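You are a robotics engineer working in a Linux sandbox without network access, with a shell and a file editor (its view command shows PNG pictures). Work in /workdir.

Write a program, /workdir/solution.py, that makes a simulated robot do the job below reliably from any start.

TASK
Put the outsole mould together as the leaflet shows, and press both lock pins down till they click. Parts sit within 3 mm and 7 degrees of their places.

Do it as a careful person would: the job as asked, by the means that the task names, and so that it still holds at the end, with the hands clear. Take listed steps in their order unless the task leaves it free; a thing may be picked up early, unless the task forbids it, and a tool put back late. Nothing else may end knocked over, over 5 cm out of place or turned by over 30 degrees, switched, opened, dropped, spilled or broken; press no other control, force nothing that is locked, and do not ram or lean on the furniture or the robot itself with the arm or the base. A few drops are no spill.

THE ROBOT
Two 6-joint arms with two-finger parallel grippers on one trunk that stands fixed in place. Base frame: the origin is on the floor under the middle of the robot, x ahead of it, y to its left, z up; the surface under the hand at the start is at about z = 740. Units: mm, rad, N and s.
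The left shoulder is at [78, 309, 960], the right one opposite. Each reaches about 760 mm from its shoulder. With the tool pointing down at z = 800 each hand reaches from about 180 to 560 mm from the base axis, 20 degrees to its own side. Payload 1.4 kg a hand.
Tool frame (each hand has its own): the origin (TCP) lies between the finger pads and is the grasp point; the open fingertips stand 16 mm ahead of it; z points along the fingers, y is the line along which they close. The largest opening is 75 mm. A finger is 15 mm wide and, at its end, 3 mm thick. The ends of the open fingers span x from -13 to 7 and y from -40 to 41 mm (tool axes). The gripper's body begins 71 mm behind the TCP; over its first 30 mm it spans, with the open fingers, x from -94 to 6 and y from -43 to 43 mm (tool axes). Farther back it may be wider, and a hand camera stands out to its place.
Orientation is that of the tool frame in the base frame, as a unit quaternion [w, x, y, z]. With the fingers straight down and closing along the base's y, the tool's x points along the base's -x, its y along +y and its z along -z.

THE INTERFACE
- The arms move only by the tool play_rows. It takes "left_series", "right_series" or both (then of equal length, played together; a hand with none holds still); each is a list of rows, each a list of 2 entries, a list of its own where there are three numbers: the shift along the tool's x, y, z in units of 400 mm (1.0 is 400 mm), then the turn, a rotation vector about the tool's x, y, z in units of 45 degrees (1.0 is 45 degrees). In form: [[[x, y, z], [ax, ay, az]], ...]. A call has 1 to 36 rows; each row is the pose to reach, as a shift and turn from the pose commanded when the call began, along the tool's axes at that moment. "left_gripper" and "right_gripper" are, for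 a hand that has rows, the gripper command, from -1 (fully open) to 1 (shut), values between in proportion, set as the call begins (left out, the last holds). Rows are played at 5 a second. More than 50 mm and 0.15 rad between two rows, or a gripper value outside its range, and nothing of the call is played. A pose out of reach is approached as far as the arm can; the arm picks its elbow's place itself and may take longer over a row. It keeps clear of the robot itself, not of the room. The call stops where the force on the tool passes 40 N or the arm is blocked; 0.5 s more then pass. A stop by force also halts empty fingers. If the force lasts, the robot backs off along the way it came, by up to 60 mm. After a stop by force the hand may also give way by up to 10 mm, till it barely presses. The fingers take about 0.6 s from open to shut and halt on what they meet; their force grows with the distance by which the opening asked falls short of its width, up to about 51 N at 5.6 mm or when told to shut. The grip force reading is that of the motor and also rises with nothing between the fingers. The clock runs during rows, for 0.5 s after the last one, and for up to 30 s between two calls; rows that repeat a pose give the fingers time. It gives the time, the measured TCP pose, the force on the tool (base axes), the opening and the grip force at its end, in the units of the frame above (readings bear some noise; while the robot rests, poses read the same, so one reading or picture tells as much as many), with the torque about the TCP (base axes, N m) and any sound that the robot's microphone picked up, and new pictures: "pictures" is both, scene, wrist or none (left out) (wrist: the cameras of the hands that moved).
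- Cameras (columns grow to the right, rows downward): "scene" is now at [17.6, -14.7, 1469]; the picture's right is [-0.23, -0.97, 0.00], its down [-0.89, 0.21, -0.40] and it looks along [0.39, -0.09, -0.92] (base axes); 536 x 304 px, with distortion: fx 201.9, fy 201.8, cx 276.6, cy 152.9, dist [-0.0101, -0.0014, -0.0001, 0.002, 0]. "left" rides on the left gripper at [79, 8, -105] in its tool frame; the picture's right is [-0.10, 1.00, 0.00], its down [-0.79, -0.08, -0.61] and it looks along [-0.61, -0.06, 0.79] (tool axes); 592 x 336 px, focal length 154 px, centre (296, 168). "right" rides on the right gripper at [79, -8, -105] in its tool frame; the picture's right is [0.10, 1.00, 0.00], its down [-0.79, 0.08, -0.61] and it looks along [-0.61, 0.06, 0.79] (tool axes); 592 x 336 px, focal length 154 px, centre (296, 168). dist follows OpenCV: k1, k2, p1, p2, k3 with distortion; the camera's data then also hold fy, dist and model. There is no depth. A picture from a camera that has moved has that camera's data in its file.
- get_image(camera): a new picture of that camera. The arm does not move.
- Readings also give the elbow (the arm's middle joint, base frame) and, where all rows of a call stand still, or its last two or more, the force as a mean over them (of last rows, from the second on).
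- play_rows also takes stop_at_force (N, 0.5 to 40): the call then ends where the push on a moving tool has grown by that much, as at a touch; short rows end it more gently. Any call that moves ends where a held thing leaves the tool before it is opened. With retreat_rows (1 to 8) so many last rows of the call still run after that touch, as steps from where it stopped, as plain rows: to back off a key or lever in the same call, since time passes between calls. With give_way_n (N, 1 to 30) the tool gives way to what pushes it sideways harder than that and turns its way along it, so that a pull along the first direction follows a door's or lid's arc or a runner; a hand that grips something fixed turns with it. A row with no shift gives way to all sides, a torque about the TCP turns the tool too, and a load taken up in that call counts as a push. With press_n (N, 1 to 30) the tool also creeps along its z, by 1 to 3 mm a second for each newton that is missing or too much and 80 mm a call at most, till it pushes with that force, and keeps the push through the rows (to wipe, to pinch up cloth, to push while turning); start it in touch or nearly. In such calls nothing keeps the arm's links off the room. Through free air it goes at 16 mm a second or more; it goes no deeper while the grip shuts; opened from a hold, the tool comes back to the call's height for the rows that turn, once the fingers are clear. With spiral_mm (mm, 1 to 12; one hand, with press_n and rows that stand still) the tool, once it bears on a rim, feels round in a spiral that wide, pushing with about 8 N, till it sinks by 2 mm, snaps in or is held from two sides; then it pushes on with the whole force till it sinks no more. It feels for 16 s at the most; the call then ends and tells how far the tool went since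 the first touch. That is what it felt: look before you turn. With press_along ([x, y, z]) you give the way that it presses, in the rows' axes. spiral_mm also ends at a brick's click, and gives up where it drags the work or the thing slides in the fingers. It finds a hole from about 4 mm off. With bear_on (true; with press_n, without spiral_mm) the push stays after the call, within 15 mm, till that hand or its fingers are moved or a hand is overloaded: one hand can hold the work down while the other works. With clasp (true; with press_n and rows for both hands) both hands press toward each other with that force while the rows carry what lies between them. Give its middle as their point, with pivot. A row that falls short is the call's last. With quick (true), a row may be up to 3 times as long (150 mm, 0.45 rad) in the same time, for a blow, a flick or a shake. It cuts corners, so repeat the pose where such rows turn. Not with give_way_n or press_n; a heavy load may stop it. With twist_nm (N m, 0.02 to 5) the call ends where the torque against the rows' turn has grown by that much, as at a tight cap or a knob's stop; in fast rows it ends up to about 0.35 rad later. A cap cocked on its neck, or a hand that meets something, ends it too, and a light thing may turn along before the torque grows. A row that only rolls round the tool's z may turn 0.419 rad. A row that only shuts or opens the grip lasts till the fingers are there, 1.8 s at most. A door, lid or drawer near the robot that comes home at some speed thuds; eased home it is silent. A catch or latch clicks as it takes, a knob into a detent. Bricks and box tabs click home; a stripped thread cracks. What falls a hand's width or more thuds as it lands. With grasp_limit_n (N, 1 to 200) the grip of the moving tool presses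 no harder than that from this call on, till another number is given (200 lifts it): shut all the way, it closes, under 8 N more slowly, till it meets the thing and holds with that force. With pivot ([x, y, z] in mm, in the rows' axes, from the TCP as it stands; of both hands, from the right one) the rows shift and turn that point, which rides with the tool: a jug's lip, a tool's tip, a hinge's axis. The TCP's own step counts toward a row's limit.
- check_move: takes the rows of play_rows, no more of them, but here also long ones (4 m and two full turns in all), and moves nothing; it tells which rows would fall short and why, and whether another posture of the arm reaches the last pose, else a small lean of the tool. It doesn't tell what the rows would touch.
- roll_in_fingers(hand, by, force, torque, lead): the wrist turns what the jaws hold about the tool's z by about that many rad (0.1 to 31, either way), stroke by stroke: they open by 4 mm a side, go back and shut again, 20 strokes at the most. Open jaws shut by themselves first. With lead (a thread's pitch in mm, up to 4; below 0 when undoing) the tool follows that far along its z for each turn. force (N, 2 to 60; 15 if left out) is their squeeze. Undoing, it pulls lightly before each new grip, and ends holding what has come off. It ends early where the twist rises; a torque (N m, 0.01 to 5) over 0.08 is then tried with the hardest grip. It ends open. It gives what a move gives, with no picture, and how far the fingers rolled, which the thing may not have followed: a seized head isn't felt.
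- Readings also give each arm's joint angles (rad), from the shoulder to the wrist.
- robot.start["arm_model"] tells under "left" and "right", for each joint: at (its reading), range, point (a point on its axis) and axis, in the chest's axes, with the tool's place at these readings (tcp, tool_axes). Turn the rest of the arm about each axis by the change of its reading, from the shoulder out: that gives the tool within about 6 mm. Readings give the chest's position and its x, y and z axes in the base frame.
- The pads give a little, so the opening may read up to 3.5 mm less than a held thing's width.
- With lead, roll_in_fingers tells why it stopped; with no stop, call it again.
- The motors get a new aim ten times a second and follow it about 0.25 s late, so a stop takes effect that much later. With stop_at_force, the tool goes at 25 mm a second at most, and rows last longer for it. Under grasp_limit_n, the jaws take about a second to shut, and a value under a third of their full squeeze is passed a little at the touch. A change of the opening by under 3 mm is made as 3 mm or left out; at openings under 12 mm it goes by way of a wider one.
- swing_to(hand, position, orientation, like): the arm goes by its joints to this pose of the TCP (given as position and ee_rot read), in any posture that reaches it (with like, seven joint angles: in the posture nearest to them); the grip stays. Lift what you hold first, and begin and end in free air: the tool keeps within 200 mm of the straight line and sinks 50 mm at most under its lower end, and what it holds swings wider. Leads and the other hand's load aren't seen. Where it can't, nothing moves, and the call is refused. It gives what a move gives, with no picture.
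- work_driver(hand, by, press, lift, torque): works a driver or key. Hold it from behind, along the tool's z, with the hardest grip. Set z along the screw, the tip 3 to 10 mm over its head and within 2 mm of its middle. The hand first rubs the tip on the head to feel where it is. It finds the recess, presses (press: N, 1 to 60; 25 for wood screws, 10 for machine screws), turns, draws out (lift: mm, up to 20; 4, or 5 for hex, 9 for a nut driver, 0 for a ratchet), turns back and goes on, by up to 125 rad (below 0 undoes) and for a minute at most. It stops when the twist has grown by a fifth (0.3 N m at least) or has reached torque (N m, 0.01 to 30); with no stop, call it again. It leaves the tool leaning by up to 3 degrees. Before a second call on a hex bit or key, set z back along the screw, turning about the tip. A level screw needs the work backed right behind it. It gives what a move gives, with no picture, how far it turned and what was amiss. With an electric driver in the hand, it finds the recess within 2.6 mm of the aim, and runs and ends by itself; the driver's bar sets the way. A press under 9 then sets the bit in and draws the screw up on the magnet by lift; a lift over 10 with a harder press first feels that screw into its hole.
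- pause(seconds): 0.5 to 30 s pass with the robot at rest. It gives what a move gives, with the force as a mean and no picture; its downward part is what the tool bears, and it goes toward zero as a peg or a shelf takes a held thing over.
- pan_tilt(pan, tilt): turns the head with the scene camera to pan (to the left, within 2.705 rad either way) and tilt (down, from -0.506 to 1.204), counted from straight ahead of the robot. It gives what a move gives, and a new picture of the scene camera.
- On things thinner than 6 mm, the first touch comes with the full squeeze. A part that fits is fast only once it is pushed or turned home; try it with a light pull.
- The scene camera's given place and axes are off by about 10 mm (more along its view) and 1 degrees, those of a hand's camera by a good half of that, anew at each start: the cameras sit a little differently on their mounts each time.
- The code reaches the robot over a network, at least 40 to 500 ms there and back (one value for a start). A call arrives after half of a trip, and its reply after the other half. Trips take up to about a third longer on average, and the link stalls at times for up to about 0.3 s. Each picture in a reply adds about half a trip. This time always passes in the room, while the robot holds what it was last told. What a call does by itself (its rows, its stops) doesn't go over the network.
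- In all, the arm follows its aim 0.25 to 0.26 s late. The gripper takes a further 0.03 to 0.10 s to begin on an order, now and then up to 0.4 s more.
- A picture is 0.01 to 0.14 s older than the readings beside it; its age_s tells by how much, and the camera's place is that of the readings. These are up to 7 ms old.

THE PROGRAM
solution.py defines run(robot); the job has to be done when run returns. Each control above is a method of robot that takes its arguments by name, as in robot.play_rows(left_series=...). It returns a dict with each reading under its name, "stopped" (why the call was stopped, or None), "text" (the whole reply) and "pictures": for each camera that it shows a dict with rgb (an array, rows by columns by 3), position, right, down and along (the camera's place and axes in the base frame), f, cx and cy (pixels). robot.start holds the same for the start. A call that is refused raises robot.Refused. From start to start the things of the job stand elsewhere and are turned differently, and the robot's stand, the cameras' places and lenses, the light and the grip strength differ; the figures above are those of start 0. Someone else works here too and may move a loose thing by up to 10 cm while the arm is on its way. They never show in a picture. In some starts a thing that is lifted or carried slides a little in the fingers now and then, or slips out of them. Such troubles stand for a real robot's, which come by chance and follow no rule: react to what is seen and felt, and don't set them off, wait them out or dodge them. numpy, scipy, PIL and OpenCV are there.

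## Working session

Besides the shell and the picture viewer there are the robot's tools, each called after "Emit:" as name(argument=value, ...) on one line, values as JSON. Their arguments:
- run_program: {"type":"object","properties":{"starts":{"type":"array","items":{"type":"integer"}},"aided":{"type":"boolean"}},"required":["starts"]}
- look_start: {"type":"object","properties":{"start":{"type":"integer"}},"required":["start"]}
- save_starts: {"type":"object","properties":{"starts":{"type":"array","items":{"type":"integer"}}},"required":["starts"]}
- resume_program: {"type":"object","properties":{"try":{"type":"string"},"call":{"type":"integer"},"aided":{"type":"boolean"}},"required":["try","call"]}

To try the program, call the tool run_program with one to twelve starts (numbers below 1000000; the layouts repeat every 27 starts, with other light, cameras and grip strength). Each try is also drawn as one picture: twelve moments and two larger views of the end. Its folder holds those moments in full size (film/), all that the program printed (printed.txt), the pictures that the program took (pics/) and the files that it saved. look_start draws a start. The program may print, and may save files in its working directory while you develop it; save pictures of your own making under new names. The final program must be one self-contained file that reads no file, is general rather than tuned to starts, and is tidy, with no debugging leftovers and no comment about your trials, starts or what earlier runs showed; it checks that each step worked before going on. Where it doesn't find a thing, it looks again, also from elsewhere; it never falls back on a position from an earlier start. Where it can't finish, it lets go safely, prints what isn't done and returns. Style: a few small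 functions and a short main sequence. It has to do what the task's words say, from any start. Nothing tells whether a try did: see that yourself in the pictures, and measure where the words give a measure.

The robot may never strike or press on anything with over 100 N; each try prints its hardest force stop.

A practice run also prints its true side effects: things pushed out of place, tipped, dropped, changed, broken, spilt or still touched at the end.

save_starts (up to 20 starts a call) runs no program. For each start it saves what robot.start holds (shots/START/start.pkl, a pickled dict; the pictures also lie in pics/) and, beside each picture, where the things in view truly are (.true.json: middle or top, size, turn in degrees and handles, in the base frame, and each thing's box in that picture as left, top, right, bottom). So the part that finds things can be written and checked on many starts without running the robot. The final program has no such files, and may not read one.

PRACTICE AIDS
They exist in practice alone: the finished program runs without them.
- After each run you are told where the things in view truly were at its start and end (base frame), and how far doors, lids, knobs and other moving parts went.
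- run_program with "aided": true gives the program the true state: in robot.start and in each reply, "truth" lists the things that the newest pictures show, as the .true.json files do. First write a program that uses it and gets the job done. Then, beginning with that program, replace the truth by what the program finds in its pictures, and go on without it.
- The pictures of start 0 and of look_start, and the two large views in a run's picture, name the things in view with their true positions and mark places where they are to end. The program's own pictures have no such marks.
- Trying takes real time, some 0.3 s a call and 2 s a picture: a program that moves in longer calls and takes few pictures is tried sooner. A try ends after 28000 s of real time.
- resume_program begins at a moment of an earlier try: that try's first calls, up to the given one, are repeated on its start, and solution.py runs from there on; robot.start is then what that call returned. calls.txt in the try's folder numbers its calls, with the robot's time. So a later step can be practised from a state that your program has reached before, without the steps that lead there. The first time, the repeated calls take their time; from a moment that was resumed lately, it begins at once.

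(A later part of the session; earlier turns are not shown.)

```bash
cd /workdir; cat src/80_skills.py | head -520
```

```text
# ---------------------------------------------------------------- picking and fitting

# A seat is a place on another part. The part meets it entry mm higher up. half is half the width of
# what goes in, or below zero that of a hole which goes over a peg. Along x, apart points away from a
# neighbour, and snug to the end of the pocket against which the part is to lie; it may be lowered short
# of its place by so many mm. A lock pin's place is where its lock stops it until it is pressed.
Seat = collections.namedtuple('Seat', 'name on place entry half apart snug short', defaults=(0, 0, 0))
SEATS = [
    Seat('stamp', 'base', (*STAMP_AT, 15.5), 7.5, 5.6),
    Seat('arch', 'base', (np.mean(PLATE_X['arch']), 0, POCKET_FLOOR), 13.5, -6.8),
    Seat('heel', 'base', (np.mean(PLATE_X['heel']), 0, POCKET_FLOOR), 5, 22, apart=-1, snug=-1),
    Seat('toe', 'base', (np.mean(PLATE_X['toe']), 0, POCKET_FLOOR), 5, 28, snug=1, short=4),
    Seat('ball', 'base', (np.mean(PLATE_X['ball']), 0, POCKET_FLOOR), 5, 28, apart=1),
    Seat('filler', 'heel', (0, 0, 16), 8, -3.2, snug=-1),
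    Seat('guide pin', 'base', (GUIDE_X, 0, 12), 16, 4.9),
    Seat('guide pin', 'base', (-GUIDE_X, 0, 12), 16, 4.9),
    Seat('frame', 'base', (0, 0, BASE_TOP), 40, -5.6),
    Seat('lid', 'base', (0, 0, 50), 18, -5.6),
    Seat('bush', 'lid', (BUSH_X, 0, 0.5), 7.5, 4.8),
    Seat('vent', 'lid', (VENT_X[1], 0, 0.5), 7.5, 3.1),
    Seat('vent', 'lid', (VENT_X[0], 0, 0.5), 7.5, 3.1),
    Seat('lock pin', 'lid', (LOCK_X, 0, -7), 15, 3.4),
    Seat('lock pin', 'lid', (-LOCK_X, 0, -7), 15, 3.4)]
CAUGHT_TIP, STOPPED_TIP, LOCKED_TIP = 41, 35, 16
ALONG_X, ALONG_Y = np.eye(3)[:2]
AT_GRIP = np.array([0.5, 0.4, 0.3, 0.7 * DEG, 0.7 * DEG, 2 * DEG])
IN_HAND = np.array([0.1, 0.1, 0.1, 0.3 * DEG, 0.1 * DEG, 0.2 * DEG])
AT_RELEASE = np.array([1.5, 1.5, 2, 2.5 * DEG, 2.5 * DEG, 1.5 * DEG])
IN_SEAT = np.array([0.6, 0.6, 0.2, 0.003, 0.003, 0.006])
IN_PLAY = np.array([1, 1, 0.1, 0.002, 0.002, 0.008])
PUSH = 3.5


def entering(seat, goal, way, lean, shift):
    """The pose of a part that leans towards a way with its low edge at the seat's mouth, shifted from there."""
    pivot = goal[:3, 3] + seat.half * way + seat.entry * UP
    return pose(pivot + shift, rotation(np.cross(UP, way) * lean)) @ pose(-pivot) @ raised(goal, seat.entry)


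def view_line(tool):
    """The level direction in which the hand's camera looks."""
    return unit(np.cross(tool[:3, 1], UP))


def clicked(sounds):
    return 'snap' in sounds or 'click' in sounds


class Fitter(Cell):
    """Picks parts up and fits them."""

    def __init__(self, robot):
        super().__init__(robot)
        self.fitted, self.locked, self.origin = {}, set(), None

    def place_of(self, seat):
        return self.named(seat.on)[0].pose @ pose(seat.place)

    def goal_of(self, seat, stance):
        return pose(self.place_of(seat)[:3, 3] - seat.short * seat.snug * ALONG_X, stance[:3, :3])

    def loosen(self):
        """Allows for the play that the lid, with all that is in it, has on the guide pins."""
        for seat, thing in self.fitted.items():
            if 'lid' in (seat.name, seat.on):
                self.doubt(thing, IN_PLAY)

    def home_in(self, arm, target, tolerance, looks=3):
        """Moves and looks until the tool stands this near to the pose that target gives."""
        def miss():
            return norm(twist_between(arm.tool(), target())[:3] * (1, 1, 0.4))

        for _ in range(looks):
            for _ in range(4):
                arm.glide(target())
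                if miss() < tolerance or miss() > 9:
                    break
            self.look(arm)
            if miss() < tolerance + 0.5:
                break
        if miss() > 6:
            raise Trouble(f'something is in the way of the {arm.name} hand')

    def pick(self, thing, hold):
        arm, turn = hold.arm, inverse(thing.pose) @ hold.start

        def tool(height):
            return raised(thing.pose @ turn @ hold.grip, height)

        doubted = thing in self.suspects
        self.travel(arm, tool(35), hold.opening)
        if self.look(arm).shares[thing] < 0.25:
            self.suspects.add(thing)
            self.fallen |= {thing.name} if doubted else set()
            raise Trouble(f'the {thing.name} is not where it was')
        self.home_in(arm, lambda: tool(18), 1.5)
        self.home_in(arm, lambda: tool(0), 1.2, 2)
        arm.squeeze()
        if abs(arm.width + 1 - hold.width) > 4 or arm.width < EMPTY:
            arm.grip(max(arm.width + 10, hold.opening))
            self.doubt(thing, AT_RELEASE)
            raise Trouble(f'the {thing.name} is not between the fingers')
        thing.pose = self.origin = thing.pose @ turn
        self.hand_over(thing, arm)
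        off = thing.pose @ hold.grip
        thing.pose = pose((0, -off[1, 3], 0)) @ thing.pose
        self.doubt(thing, AT_GRIP * (1 + 6 * norm(turn[:2, 2])))
        self.look(arm)
        arm.glide(raised(arm.tool(), 30))
        self.check_load(arm)

    def check_load(self, arm):
        """Sees from each camera at hand whether the held part has slid down or swung between the pads."""
        thing = arm.load
        slide = np.r_[0.4 * arm.tool()[2, :3], 0, 0, 0]
        swing = carried_twist(pose((0, 0, 10)), thing.pose) @ (0, 0, 0, 0, (2 if self.watchers else 0.5) * DEG, 0)
        slip = np.c_[slide, swing, np.diag(IN_HAND)]
        self.doubt(thing, slip)
        view = self.picture((self.watchers or [arm])[0])
        share = self.look(view.arm, view).shares[thing]
        for scale in (4, 12) if 0 <= share < 0.75 else ():
            before = self.covariance.copy()
            self.doubt(thing, scale * slip)
            if self.observe(view, [thing], least=max(0.5, share + 0.2))[1]:
                break
            self.covariance = before
        if self.watchers:
            self.look(arm)

    def ways_in(self, arm, seat, goal):
        """The directions in which the held part may be drawn into its seat, each with its lean; the best first.

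        Where the seat is round they lie along the camera's view, in which places are least well known.
        """
        grip, found = inverse(arm.load.pose), []
        line = view_line(goal @ grip) if seat.name in (*ROUND, 'arch') else ALONG_Y

        def cost(way, lean):
            tools = np.array([entering(seat, goal, way, lean, way * along - 2 * UP) @ grip for along in (-8, 3)])
            return arm.strain(tools).max() - 5 * min(hand_clearance(tools, {arm.width}, self.standing()), 0)

        full = math.copysign(min(12 * DEG, 1.75 / abs(seat.half)), seat.half)
        for way in (line, -line):
            found.append(min(((cost(way, full * share) + 12 * (1 - share), way, full * share) for share in (1, 0.7, 0.4)),
                             key=lambda option: option[0]))
        found.sort(key=lambda option: option[0])
        return [option[1:] for option in found if option[0] <= found[0][0] + 8]

    def hover(self, arm, tool, watched):
        """Brings the held part close over its seat; tool gives the pose for a height over the seat's mouth."""
        self.loosen()
        if norm(twist_between(arm.tool(), tool(12))[:2]) > 25:
            self.travel(arm, tool(28))
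            self.check_load(arm)
        if watched:
            self.watch(arm)
        arm.glide(tool(13))
        arm.settle_aim()
        self.check_load(arm)
        self.home_in(arm, lambda: tool(3), 1, 2)

    def slip_between(self, arm, seat, stance, shift, watched):
        """Tips the held plate, lays its low edge against one neighbour, and rights it between the two."""
        slot, side = seat._replace(entry=arm.load.prisms[0].top, half=arm.load.extent[0]), -seat.apart * ALONG_X

        def tool(gap, up, lean=12 * DEG):
            where = entering(slot, self.goal_of(seat, stance), side, lean, shift - gap * side + up * UP)
            return where @ inverse(arm.load.pose)

        self.hover(arm, lambda up: tool(5, up), watched)
        arm.urge([(tool(5, -3.5), 0 * UP, 3), (tool(-1, -3.5), 1.5 * side, 5), (tool(-1, -4, 0), 1.5 * side, 6)])

    def feel_in(self, arm, seat, stance, way, lean, aside, watched):
        """Leans the held part, draws its low edge over the seat until it catches, and rights it."""
        back, apart = -min(abs(seat.half) + 3.5, 8), seat.apart * ALONG_X

        def tool(along, up, leaning=1, gap=0):
            shift = way * along + np.cross(UP, way) * aside + UP * up + apart * gap
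            return entering(seat, self.goal_of(seat, stance), way, lean * leaning, shift) @ inverse(arm.load.pose)

        if seat.name == 'ball':
            self.slip_between(arm, seat, stance, back * way, watched)
        else:
            self.hover(arm, lambda up: tool(back, up, gap=4), watched)
        down, drag = -PUSH * UP - 1.5 * apart, 0.6 * PUSH * way
        arm.urge([(tool(back, 2), -apart, 2 + 2 * abs(seat.apart)), (tool(back, -1), down, 3), (tool(3, -2), down + drag, 12)])
        arm.urge([(arm.tool(), down + drag, 1), (tool(0, -3, 0), down + 0.5 * drag, 5), (tool(0, -5, 0), -PUSH * UP, 3)])

    def sink(self, arm, seat, goal):
        """Pushes the held part down into its seat, rocking it where it sticks; tells whether it went in."""
        thing = arm.load

        def offset():
            return thing.where()[:3, 3] - goal[:3, 3]

        def tool(shift, turn=0):
            return pose(shift) @ goal @ pose(axes=rot_z(turn)) @ inverse(thing.pose)

        for _ in range(8):
            height = offset()[2]
            if norm(offset()[:2]) > 6 or height < 0.5:
                break
            arm.urge([(arm.tool(), -PUSH * UP, 1), (tool(UP * max(height - 12, -2)), -PUSH * UP, 6)])
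            if offset()[2] > max(height - 3, 1):
                height = offset()[2]
                arm.urge([(tool(1.5 * way + UP * (height - 1), way[0] * DEG), 2.5 * (way - UP), 4)
                          for way in (ALONG_Y, -ALONG_Y, ALONG_X, -ALONG_X)] + [(tool(UP * (height - 3)), -PUSH * UP, 4)])
                if offset()[2] > height - 3:
                    break
        arm.settle_aim()
        self.check_load(arm)
        return norm(offset()[:2]) < 6 and offset()[2] < max(seat.entry - 10, seat.entry / 2)

    def insert(self, arm, seat, stance):
        """Feels the held part into its seat; the other hand watches the lid, and any part that missed once."""
        ways = itertools.cycle(self.ways_in(arm, seat, stance))
        for attempt, aside in enumerate((0, 0, 0, 0) if seat.apart else (0, 0, 0, 1.5, -1.5, -1.5, 1.5)):
            self.feel_in(arm, seat, stance, *next(ways), aside, attempt or seat.name == 'lid')
            if self.sink(arm, seat, self.goal_of(seat, stance)):
                break
            arm.glide(raised(arm.tool(), self.place_of(seat)[2, 3] + seat.entry + 13 - arm.load.where()[2, 3]))
            if seat.name == 'ball' and attempt != 1:
                seat = seat._replace(apart=-seat.apart)
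        else:
            raise Trouble(f'the {seat.name} does not go in')
        if seat.snug:
            snug = pose((3 + seat.short) * seat.snug * ALONG_X) @ arm.tool()
            arm.urge([(arm.tool(), 0 * UP, 1), (snug, seat.snug * (1 + seat.short / 4) * ALONG_X, 4 + seat.short)])
            arm.settle_aim()
        if seat.name == 'lid':
            self.steer(arm, lambda: raised(self.place_of(seat), 3))
            self.set_down(arm, self.place_of(seat), 2)

    def steer(self, arm, target):
        """Moves and looks until the held part stands in the pose that target gives."""
        thing = arm.load
        for _ in range(3):
            arm.glide(target() @ inverse(thing.pose), 4)
            arm.creep(target() @ inverse(thing.pose), 2.5, (0.9, 0.9, 2.5))
            self.check_load(arm)
            miss = twist_between(thing.where(), target())
            if norm(miss[:2]) < 1.5 and norm(miss[3:5]) < 2 * DEG:
                break

    def set_down(self, arm, where, push):
        """Lowers the held part straight down to a pose; gives the height over it at which it was held up."""
        return -arm.creep(where @ inverse(arm.load.pose), push, (9, 9, 0.6))[2]

    def thread(self, arm, seat, stance):
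        """Lowers a part upright into its hole in the lid; a lock pin is then centred over the base's hole.

        Jerking the lid throws the vents out, so a lock pin is eased into its lock before it is let go.
        """
        def standing(spot, tip):
            return pose((*spot[:2], tip), stance[:3, :3])

        def over_hole(tip):
            return standing(self.place_of(seat)[:3, 3], tip)

        self.loosen()
        self.travel(arm, over_hole(LID_TOP + 22) @ inverse(arm.load.pose))
        self.watch(arm)
        self.check_load(arm)
        for _ in range(5):
            self.steer(arm, lambda: over_hole(LID_TOP + 5))
            if self.set_down(arm, over_hole(LID_TOP - 7), 3) < 2.5:
                break
            self.loosen()
        else:
            return self.insert(arm, seat, stance)
        if seat.name == 'lock pin':
            self.steer(arm, lambda: standing(seat.place, LID_TOP - 9))
            self.set_down(arm, standing(seat.place, CAUGHT_TIP), 2.5)

    def put_down(self, arm, where):
        def tool(height):
            return raised(where, height) @ inverse(arm.load.pose)

        self.travel(arm, tool(20))
        arm.settle_aim()
        self.check_load(arm)
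        arm.urge([(tool(0), np.zeros(3), 5), (tool(-1.5), -1.5 * UP, 3)])
        arm.settle_aim()

    def release(self, arm):
        thing = arm.load
        self.hand_over(thing, None)
        arm.grip(min(arm.width + 8, OPEN))
        self.doubt(thing, AT_RELEASE)
        arm.glide(raised(arm.tool(), 30))
        arm.settle_aim()
        views = [self.look(eye) for eye in (*self.watchers, arm)]
        self.eyes.append((views[-1].camera[:3, 3], thing.top()))
        if 0 <= max(view.shares[thing] for view in views) < 0.3:
            self.fallen.add(thing.name)
            self.suspects.add(thing)

    def recover(self):
        """Gets the working hand empty and clear after a step that failed."""
        arm, thing = self.arm, self.arm.load
        arm.read(arm.robot.pause(seconds=1))
        if thing and arm.width < EMPTY:
            self.hand_over(thing, None)
            self.fallen.add(thing.name)
            self.forget(thing)
        arm.settle_aim()
        arm.glide(raised(arm.tool(), max(110 - arm.tool()[2, 3], 10)))
        if arm.load:
            rest = pose(axes=thing.where()[:3, :3])
            rest = pose(axes=rot_z(heading(rest))) if rest[2, 2] > 0.8 else rest
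            spots = list(free_spots(self, thing, raised(rest, -moved(rest, thing.corners)[:, 2].min())))
            spots = [self.origin] if moved(self.origin, thing.corners)[:, 2].min() < 5 else spots
            if not spots:
                raise Trouble(f'there is no room to put the {thing.name} down')
            self.put_down(arm, min(spots, key=lambda where: arm.strain(where @ inverse(thing.pose))))
            self.release(arm)

    def attempt(self, step, *arguments):
        """Gives the result of a step, or None, with the hand empty and clear again, if it fails."""
        with contextlib.suppress(Trouble):
            return step(*arguments)
        self.arm.failures.append(self.arm.angles)
        for _ in range(2):
            with contextlib.suppress(Trouble):
                return self.recover()
        return self.recover()

    def plan(self, thing, seat):
        """The hold for the next leg of a part's way to a seat; a like seat or the table may serve for a new grip."""
        start, goal = Site(self, thing, thing.pose), Site(self, thing, self.place_of(seat), seat)
        hold = first_hold(start, [], goal)
        if not hold or hold.cost > 12:
            twins = [Site(self, thing, self.place_of(twin), twin) for twin in SEATS if twin.name == seat.name
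                     and twin is not seat and twin not in self.fitted and seat.name in RACK_SEATS]
            hold = first_hold(start, twins, goal)
            if not hold or seat.name not in RACK_SEATS:
                rest = rests(thing.name)[-1 if thing.name in RACK_SEATS else 0]
                hold = first_hold(start, [Site(self, thing, where) for where in free_spots(self, thing, rest)], goal)
        return hold

    def drag(self, thing):
        """Presses the side of the shut fingertips on a part that no hand can take, and draws it to a better place."""
        def tool(end, height):
            return raised(thing.pose @ end, height)

        arm, shift, *ends = best_stroke(self, thing)
        first, last = inverse(thing.pose) @ ends
        self.travel(arm, tool(first, 25), 0)
        self.look(arm)
        self.home_in(arm, lambda: tool(first, 6), 2)
        down, along = -5 * UP, 2 * unit(shift)
        arm.urge([(tool(first, -2), 0 * UP, 4), (tool(first, -3), down, 3), (tool(last, -3), down + along, 22)])
        arm.settle_aim()
        arm.glide(raised(arm.tool(), 25))
        thing.pose = pose(0.7 * shift) @ thing.pose

    def is_seated(self, thing, seat):
        """Tells whether a part lies in its seat; where it seems not to, it is looked at from further sides."""
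        wide, high, askew = (5, 5.5, 10 * DEG) if thing.name == 'lock pin' else (3.2, 2.2, 6 * DEG)
        self.loosen()
        for _ in range(3):
            self.doubt(thing, ABOUT)
            view = self.look_at(thing.top(), 130 + thing.extent[0] / 2)
            self.reconsider(view, thing, self.place_of(seat))
            twist = twist_between(self.place_of(seat), thing.pose)
            upright = thing.pose[2, 2] > math.cos(askew) and (thing.name in ROUND or abs(twist[5]) < askew)
            if view.shares[thing] > 0.2 and norm(twist[:2]) < wide and twist[2] < high and upright:
                return True
        return False

    def press(self, pin):
        """Presses a lock pin with the shut fingertips, harder and harder; tells whether it is home."""
        def tool(axes, tip):
            return pose((*pin.top()[:2], tip + pin.prisms[0].top) - axes @ FINGERTIP, axes)

        options = [(arm, hand_axes(arm.bearing(pin.pose[:3, 3]), pitch * DEG), pitch)
                   for arm in self.arms for pitch in range(10, 50, 5)]
        arm, axes, _ = min(options, key=lambda option: option[0].strain(tool(option[1], 50)) + option[2] / 5)
        self.travel(arm, tool(axes, pin.pose[2, 3] + 20), 0)
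        arm.settle_aim()
        self.look(arm)
        self.home_in(arm, lambda: tool(axes, pin.pose[2, 3] + 7), 1)
        arm.heard, touch, force = '', tool(axes, pin.pose[2, 3] - 1), np.zeros(3)
        with contextlib.suppress(Trouble):
            arm.urge([(touch, force, 5)])
            while force[2] > -50 and not clicked(arm.heard):
                drift = (arm.tool() - touch)[:3, 3]
                touch, before, force = raised(touch, drift[2]), force, force - 3 * UP - drift * (0.25, 0.25, 0)
                arm.urge([(touch, before, 1), (touch, force, 3)])
            arm.urge([(touch, force, 1), (arm.tool(), 0 * UP, 1 + int(norm(force) / 3))])
        arm.settle_aim()
        arm.glide(tool(axes, 55))
        pin.pose = pose((*pin.pose[:2, 3], LOCKED_TIP if clicked(arm.heard) else STOPPED_TIP))
        self.doubt(pin, 2 * ABOUT)
        self.reconsider(self.look(arm), pin, pose((*pin.pose[:2, 3], LOCKED_TIP)))
        return clicked(arm.heard) or pin.pose[2, 3] < LOCKED_TIP + 2

    def loose(self, names):
        return [thing for thing in self.things if thing.name in names and thing not in self.fitted.values()]

    def search_seats(self, name):
        """Looks whether a part that fell has gone into a seat for its kind, in the rack or in the mould."""
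        for where in self.rack_places(name) + [self.place_of(seat) for seat in SEATS if seat.name == name]:
            if name in self.missing and all(norm((thing.pose - where)[:2, 3]) > 10 for thing in self.named(name)):
                thing = self.add(name, where, IN_RACK)
                if self.look_at(thing.top(), 140 + thing.extent[0] / 2).shares[thing] > 0.45:
                    self.missing.remove(name)
                else:
                    self.remove(thing)

    def locate(self, seat):
        """Finds the part for a seat afresh, as it may have been moved or mistaken for a like one."""
        def nearest():
            return min(self.loose([seat.name]), key=lambda thing: norm(thing.pose[:2, 3] - self.place_of(seat)[:2, 3]))

        doubtful, wanted = self.suspects | ({nearest()} if self.loose([seat.name]) else set()), [seat.name]
        for thing in self.loose([seat.name for seat in SEATS]):
            on_table = moved(thing.pose, thing.corners)[:, 2].min() < 5
            if thing in doubtful and on_table or thing in self.suspects and thing.name == seat.name in self.fallen:
                self.forget(thing)
                wanted.append(thing.name)
        for _ in range(3):
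            if seat.name in self.fallen:
                self.search_seats(seat.name)
            self.survey(wanted)
            if self.loose([seat.name]):
                return nearest()
            wanted = [seat.name]
            for thing in self.loose(LOOSE['green'] if seat.name in LOOSE['green'] else []):
                self.forget(thing)
        raise Trouble(f'the {seat.name} is not to be found')

    def carry(self, thing, seat):
        """Takes a part to its seat, or one leg of the way."""
        hold = self.plan(thing, seat)
        if not hold:
            return self.drag(thing)
        self.pick(thing, hold)
        if hold.seat:
            (self.thread if seat.on == 'lid' else self.insert)(hold.arm, hold.seat, hold.goal)
        else:
            self.put_down(hold.arm, hold.goal)
        self.release(hold.arm)

    def accept(self, thing, seat):
        """Counts a part as fitted if it is seen to lie in its seat."""
        if norm((thing.pose - self.place_of(seat))[:2, 3]) < 15 and self.is_seated(thing, seat):
            self.fitted[seat] = thing
            if seat.name != 'lock pin':
                thing.pose = self.place_of(seat)
                self.doubt(thing, IN_SEAT, afresh=True)

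    def bring(self, seat):
        thing = self.locate(seat)
        self.accept(thing, seat)
        if seat not in self.fitted:
            self.carry(thing, seat)
            self.accept(thing, seat)

    def fit(self, seat):
        for arm in self.arms:
            arm.failures = []
        for _ in range(10):
            self.attempt(self.bring, seat)
            if seat in self.fitted:
                return
        raise Trouble(f'the {seat.name} is not in its place')

    def mend(self):
        """Looks whether the parts in the lid are still there, and puts back any that was shaken out."""
        for seat in SEATS:
            if seat.on == 'lid' and seat.name != 'lock pin':
                thing = self.fitted[seat]
                if not self.is_seated(thing, seat):
                    self.fallen.add(thing.name)
                    self.forget(self.fitted.pop(seat))
                    self.fit(seat)

    def lock(self, seat):
        for _ in range(3):
            if self.attempt(self.press, self.fitted[seat]):
                return self.locked.add(seat)
        raise Trouble('a lock pin does not click')
```

```bash
cd /workdir; cat src/10_geometry.py src/20_shapes.py src/90_main.py
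```

```text
"""Assembles the outsole mould as its leaflet shows and presses both lock pins home.

All places are in the mould's frame: the origin lies on the table under the middle of the base,
x runs from heel to toe, y away from the robot and z up. Units are mm and rad.

The hand cameras are the only measure of place. Known shapes are fitted to the edges in every
picture, and one Kalman filter keeps both the parts' poses and the errors of each arm.
"""
import collections
import contextlib
import functools
import itertools
import math

import cv2
import numpy as np
from scipy.interpolate import CubicSpline
from scipy.spatial.transform import Rotation

DEG = math.pi / 180
UP = np.array([0.0, 0.0, 1.0])
norm = np.linalg.norm


class Trouble(Exception):
    """A step did not work."""


# ---------------------------------------------------------------- geometry

def rot_x(a):
    c, s = math.cos(a), math.sin(a)
    return np.array([[1, 0, 0], [0, c, -s], [0, s, c]])


def rot_y(a):
    c, s = math.cos(a), math.sin(a)
    return np.array([[c, 0, s], [0, 1, 0], [-s, 0, c]])


def rot_z(a):
    c, s = math.cos(a), math.sin(a)
    return np.array([[c, -s, 0], [s, c, 0], [0, 0, 1]])


def rotation(vector):
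    return cv2.Rodrigues(np.array(vector, float))[0]


def rotation_vector(matrix):
    return Rotation.from_matrix(matrix).as_rotvec()


def pose(place=(0, 0, 0), axes=np.eye(3)):
    matrix = np.eye(4)
    matrix[:3, :3], matrix[:3, 3] = axes, place
    return matrix


def inverse(matrix):
    return pose(-matrix[:3, :3].T @ matrix[:3, 3], matrix[:3, :3].T)


def moved(matrix, points):
    return np.asarray(points) @ matrix[:3, :3].T + matrix[:3, 3]


def nudged(matrix, twist):
    """The pose shifted by twist[:3] and turned about its own origin by twist[3:]."""
    return pose(matrix[:3, 3] + twist[:3], rotation(twist[3:]) @ matrix[:3, :3])


def twist_between(start, end):
    return np.r_[end[:3, 3] - start[:3, 3], rotation_vector(end[:3, :3] @ start[:3, :3].T)]


def carried_twist(frame, other):
    """The matrix that gives the twist of another frame which rides on the first."""
    matrix = np.eye(6)
    matrix[:3, 3:] = np.cross(np.eye(3), other[:3, 3] - frame[:3, 3]).T
    return matrix


def raised(matrix, height):
    return pose(UP * height) @ matrix


def heading(matrix, axis=0):
    return math.atan2(matrix[1, axis], matrix[0, axis])


def wrapped(angle):
    return (angle + math.pi) % (2 * math.pi) - math.pi


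def unit(vectors):
    return vectors / np.maximum(norm(vectors, axis=-1, keepdims=True), 1e-9)


def hand_axes(yaw, pitch):
    """Fingers down, closing level, and leaning by pitch towards the heading yaw."""
    return rot_z(yaw) @ rot_y(-pitch) @ np.diag([-1.0, 1.0, -1.0])


# ---------------------------------------------------------------- arm kinematics

JOINTS = [(rot_z, 2, (20, 0, 0)), (rot_y, 1, (0, 0, 264)), (rot_y, 1, (245, 0, 60)),
          (rot_y, 1, (74, 0, 0)), (rot_z, 2, (35.3, 0, 0)), (rot_x, 0, (131, 0, -44))]
FLANGE = rot_y(90 * DEG)
JOINT_LOW = np.array([-1.5, -0.3, -1.15, -1.535, -1.535, -2.059])
JOINT_HIGH = np.array([1.5, 2.059, 1.483, 1.535, 1.535, 2.059])


def chain(angles):
    """The tool's pose from the shoulder, and each joint's axis and a point on it."""
    place, axes, pivots, spindles = np.zeros(3), np.eye(3), [], []
    for angle, (turn, axis, link) in zip(angles, JOINTS):
        pivots.append(place)
        spindles.append(axes[:, axis])
        axes = axes @ turn(angle)
        place = place + axes @ link
    return pose(place, axes @ FLANGE), np.array(spindles), np.array(pivots)


def jacobian(angles):
    tool, spindles, pivots = chain(angles)
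    return np.vstack([np.cross(spindles, tool[:3, 3] - pivots).T, spindles.T])


def joint_angles(tools):
    """The joint angles for tool poses given from the shoulder; the arm is stretched if they are too far."""
    x, y, up = np.moveaxis(tools[..., :3, 3] - tools[..., :3, :3] @ (44, 0, 166.3), -1, 0)
    swing, axes = np.arctan2(y, x), tools[..., :3, :3] @ FLANGE.T
    cos, sin = np.cos(swing)[..., None], np.sin(swing)[..., None]
    ahead, across = cos * axes[..., 0, :] + sin * axes[..., 1, :], cos * axes[..., 1, :] - sin * axes[..., 0, :]
    dip = np.arctan2(-axes[..., 2, 0], ahead[..., 0])
    out, up = np.hypot(x, y) - 20 - 74 * np.cos(dip), up + 74 * np.sin(dip)
    forearm = math.hypot(245, 60)
    cosine = (out ** 2 + up ** 2 - 264 ** 2 - forearm ** 2) / (2 * 264 * forearm)
    bend = np.arccos(np.clip(cosine, -1, 1))
    shoulder = np.arctan2(out, up) - np.arctan2(forearm * np.sin(bend), 264 + forearm * cosine)
    elbow = bend - math.atan2(245, 60)
    return np.stack([swing, shoulder, elbow, dip - shoulder - elbow, np.arcsin(np.clip(across[..., 0], -1, 1)),
                     np.arctan2(-across[..., 2], across[..., 1])], -1)


def gravity_torques(angles):
    """Roughly what the arm's own weight asks of each joint, in N m."""
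    tool, spindles, pivots = chain(angles)
    centres = np.vstack([(pivots[1:4] + pivots[2:5]) / 2, pivots[4], moved(tool, (-35, 0, -90))])
    weights = np.array([14.4, 9.6, 4.6, 3.9, 7.8])[:, None] * -UP / 1000
    return np.array([0] + [np.cross(centres[j - 1:] - pivots[j], weights[j - 1:]).sum(0) @ spindles[j]
                           for j in range(1, 6)])


# ---------------------------------------------------------------- shapes

def circle(radius, x=0.0, y=0.0):
    angles = np.linspace(0, 2 * math.pi, int(12 + 1.5 * radius), endpoint=False)
    radius /= math.cos(angles[1] / 2)
    return np.c_[x + radius * np.cos(angles), y + radius * np.sin(angles)]


def rectangle(length, width, x=0.0, y=0.0):
    return np.array([[-1, -1], [1, -1], [1, 1], [-1, 1]]) * (length / 2, width / 2) + (x, y)


def subdivided(outline, step):
    ends = np.roll(outline, -1, 0)
    return np.vstack([np.linspace(a, b, int(norm(b - a) / step) + 1, endpoint=False)
                      for a, b in zip(outline, ends)])


class Prism:
    """An upright slab: a counter-clockwise outline with holes, between two heights.

    tone names its colour, and shows tells whether its whole silhouette or only its top stands out.
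    """

    def __init__(self, outline, bottom, top, tone, holes=(), shows='silhouette'):
        self.outline = subdivided(outline, 5)
        self.holes = [subdivided(hole[::-1], 5) for hole in holes]
        self.bottom, self.top, self.tone, self.shows = bottom, top, tone, shows
        self.corner = outline.min(0) - 4
        solid = np.zeros(np.ceil((outline.max(0) + 4 - self.corner) * 4).astype(int)[::-1], np.uint8)
        loops = [np.round((loop - self.corner) * 64).astype(np.int32) for loop in [outline, *holes]]
        cv2.fillPoly(solid, loops, 1, shift=4)
        self.volume = solid.sum() / 16 * (top - bottom)
        self.field = (cv2.distanceTransform(1 - solid, cv2.DIST_L2, 5)
                      - cv2.distanceTransform(solid, cv2.DIST_L2, 5)) / 4

    def distance(self, points):
        """How far the points lie outside the slab; below zero inside it."""
        cells = (points[..., :2] - self.corner) * 4
        inside = np.clip(cells, 0, np.array(self.field.shape[::-1]) - 1)
        column, row = np.moveaxis(np.round(inside).astype(int), -1, 0)
        beside = self.field[row, column] + norm(cells - inside, axis=-1) / 4
        over = np.maximum(points[..., 2] - self.top, self.bottom - points[..., 2])
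        return np.where(np.minimum(beside, over) > 0, np.hypot(beside, over), np.maximum(beside, over))

    def hides(self, points, eye):
        """Which of the points this slab hides from the eye."""
        rays = eye - points
        low = np.r_[self.outline.min(0), self.bottom]
        high = np.r_[self.outline.max(0), self.top]
        crossings = (np.array([low, high])[:, None] - points) / np.where(np.abs(rays) < 1e-6, 1e-6, rays)
        enter, leave = np.maximum(crossings.min(0).max(1), 0), np.minimum(crossings.max(0).min(1), 1)
        hidden = enter < leave
        steps = np.linspace(enter[hidden], leave[hidden], 14)[1:-1, :, None]
        hidden[hidden] = (self.distance(points[hidden] + steps * rays[hidden]) < -0.7).any(0)
        return hidden

    def edges(self, eye):
        """Points on the edges that the eye may see, with each edge's direction and outer side."""
        found = []
        for loop in [self.outline] + self.holes * int(eye[2] > self.top):
            ends = np.roll(loop, -1, 0)
            middles, along = (loop + ends) / 2, np.c_[unit(ends - loop), np.zeros(len(loop))]
            outward = np.cross(along, UP)
            facing = ((eye[:2] - middles) * outward[:, :2]).sum(1) > 0
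            top = np.hstack([middles, np.full((len(loop), 1), self.top), along, outward])
            if loop is not self.outline:
                found.append(np.c_[top, np.ones(len(top))])
                continue
            if self.shows == 'top':
                rim = top[np.full(len(top), eye[2] > self.top)]
            else:
                top[:, 8] = 1
                bottom = np.hstack([middles, np.full((len(loop), 1), self.bottom), along, outward - UP])
                corners = np.flatnonzero(facing != np.roll(facing, 1))
                sides = [[*loop[k], z, *UP, *(outward[k] + outward[k - 1])] for k in corners
                         for z in np.arange(self.bottom + 1.5, self.top - 1, 3)]
                rim = np.vstack([top[facing != (eye[2] > self.top)], bottom[facing != (eye[2] < self.bottom)],
                                 np.reshape(sides, (-1, 9))])
            found.append(np.c_[rim, np.zeros(len(rim))])
        return np.vstack(found)


def corner_points(prisms):
    return np.vstack([np.c_[prism.outline, np.full(len(prism.outline), z)]
                      for prism in prisms for z in (prism.bottom, prism.top)])


SOLE = np.array([
    (-75.8, 0), (-74.5, -7.5), (-70, -14.7), (-61.7, -20), (-50, -22.2), (-35, -21.8), (-20, -21.2),
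    (-5, -22.3), (10, -25.8), (25, -29.7), (38, -30.8), (50, -30), (60, -27), (70, -19), (74.7, -10.8),
    (75.8, -3.3), (74.7, 4), (70, 13), (60, 22), (50, 27), (40, 29.5), (30, 30.3), (18.3, 29.7),
    (5, 27.3), (-10, 24.3), (-25, 23), (-35, 22.4), (-45, 22.6), (-55, 21.8), (-63.3, 18.8), (-70, 14.2),
    (-74.2, 7.5)]) * 0.993


def sole(grown):
    """The pocket's outline, grown by a margin."""
    loop = np.vstack([SOLE, SOLE[0]])
    lengths = np.r_[0, np.cumsum(norm(np.diff(loop, axis=0), axis=1))]
    curve = CubicSpline(lengths, loop, bc_type='periodic')
    steps = np.linspace(0, lengths[-1], 110, endpoint=False)
    return curve(steps) + grown * unit(curve(steps, 1))[:, ::-1] * (1, -1)


def cut(outline, start, end):
    """The part of an outline between two values of x."""
    for limit, side in ((start, 1), (end, -1)):
        kept = []
        for a, b in zip(outline, np.roll(outline, -1, 0)):
            if side * (a[0] - limit) >= 0:
                kept.append(a)
            if (a[0] - limit) * (b[0] - limit) < 0:
                kept.append(a + (b - a) * (limit - a[0]) / (b[0] - a[0]))
        outline = np.array(kept)
    return outline


def eared_sole():
    """The outline of frame and lid: the sole with an ear for the pins at each end."""
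    rim, ear = sole(7.3), 12.6
    angles = np.linspace(-90, 90, 11) * DEG
    tip = np.c_[119.3 + ear * np.cos(angles), ear * np.sin(angles)]
    near = cut(rim[:, ::-1], -99, -ear)[:, ::-1]
    far = cut(rim[:, ::-1], ear, 99)[:, ::-1]
    near, far = np.roll(near, -near[:, 0].argmin(), 0), np.roll(far, -far[:, 0].argmax(), 0)
    return np.vstack([near, tip, far, -tip])


BASE_TOP, POCKET_FLOOR, LID_TOP, RACK_TOP = 28, 23, 58, 34
GUIDE_X, LOCK_X, BUSH_X, VENT_X, STAMP_AT = 94, 119, -36, (-66, 58), (-10.3, 1.1)
PLATE_X = {'heel': (-74.7, -30.2), 'arch': (-29.5, 7.2), 'ball': (7.9, 41.5), 'toe': (42.2, 74.7)}
RACK_SEATS = {'vent': (-129, -95), 'bush': (-55,), 'guide pin': (79, 119)}


def plate(name, holes=()):
    outline = cut(sole(-0.7), *PLATE_X[name])
    return Prism(outline - (np.mean(PLATE_X[name]), 0), 0, 14, 'green', holes)


PIN_HOLES = [circle(radius, side * x) for radius, x in ((5, GUIDE_X), (4, LOCK_X)) for side in (-1, 1)]
LID_HOLES = [circle(5.3, BUSH_X)] + [circle(3.6, x) for x in VENT_X]
SHAPES = {
    'base': [Prism(rectangle(297.8, 119.3), POCKET_FLOOR, BASE_TOP, 'pale', PIN_HOLES + [sole(0)], 'top'),
             Prism(rectangle(297.8, 119.3), 0, POCKET_FLOOR, None, PIN_HOLES + [circle(6.3, *STAMP_AT)])],
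    'stamp': [Prism(circle(5.6), 0, 21, 'yellow')],
    'heel': [plate('heel'), Prism(circle(2.4), 16, 24, None), Prism(circle(5), 14, 16, None)],
    'arch': [plate('arch', [circle(6.8, 0.8, 1.1)])],
    'ball': [plate('ball')],
    'toe': [plate('toe')],
    'filler': [Prism(circle(12), 0, 10, 'brown', [circle(3.2)])],
    'frame': [Prism(eared_sole(), 0, 22, 'pale', PIN_HOLES + [sole(0)], 'top')],
    'lid': [Prism(eared_sole(), 0, 8, 'pale', PIN_HOLES + LID_HOLES, 'top'),
            Prism(rectangle(36, 12.5, 4.2), 8, 30, 'dark')],
    'rack': [Prism(rectangle(300, 36), 0, RACK_TOP, 'brown', [circle(4, -9), circle(4, 37)])],
    'leaflet foot': [Prism(rectangle(425, 16, y=8), 0, 0.1, 'paper', shows='top')],
    'leaflet': [Prism(rectangle(430, 290, y=145), -150, 0, None)],
    'robot': [Prism(rectangle(100, 960, x=142), 0, 868, None)] + [Prism(circle(72, 60, y), 0, 1050, None) for y in (-300, 300)],
    'next workplace': [Prism(rectangle(200, 600), 0, 45, None)],
    'guide pin': [Prism(circle(4.9), 0, 55, 'steel')],
    'vent': [Prism(circle(6.5), 7, 19.5, 'copper'), Prism(circle(3.1), 0.5, 7, 'copper')],
    'bush': [Prism(circle(12), 7, 25.5, 'yellow'), Prism(circle(4.8), 0.5, 7, 'yellow')],
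    'lock pin': [Prism(circle(10), 45, 60, 'red'), Prism(circle(3.4), 2, 45, 'steel')],
}
SHAPES['stocked rack'] = SHAPES['rack'] + [Prism(circle(12, *RACK_SEATS['bush']), RACK_TOP, RACK_TOP + 18.5, 'yellow')]
ROUND = ('stamp', 'filler', 'guide pin', 'vent', 'bush', 'lock pin')


def rests(name):
    """The ways in which a part may lie on the table, with its most telling prism over the origin."""
    prisms = SHAPES[name]
    radius = prisms[0].outline[0, 0]
    lying = pose((-(prisms[0].bottom + prisms[0].top) / 2, 0, radius), rot_y(90 * DEG))
    return [pose()] * (name not in ('lock pin',)) + [lying] * (name in ROUND and name != 'filler')


# ---------------------------------------------------------------- the job

LOCKS = [seat for seat in SEATS if seat.name == 'lock pin']


def assemble(cell):
    cell.get_ready()
    for seat in SEATS:
        cell.fit(seat)
    cell.mend()
    for seat in LOCKS:
        cell.lock(seat)
    cell.mend()


def run(robot):
    cell = Fitter(robot)
    try:
        assemble(cell)
    except Trouble as trouble:
        unfitted = [seat.name for seat in SEATS if seat not in cell.fitted]
        print(f'Not finished, as {trouble}. Not in place: {", ".join(unfitted) or "nothing"}. '
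              f'Lock pins not pressed home: {len(LOCKS) - len(cell.locked)}.')
        with contextlib.suppress(Trouble):
            cell.recover()
    with contextlib.suppress(Trouble):
        cell.park(cell.arm)
```

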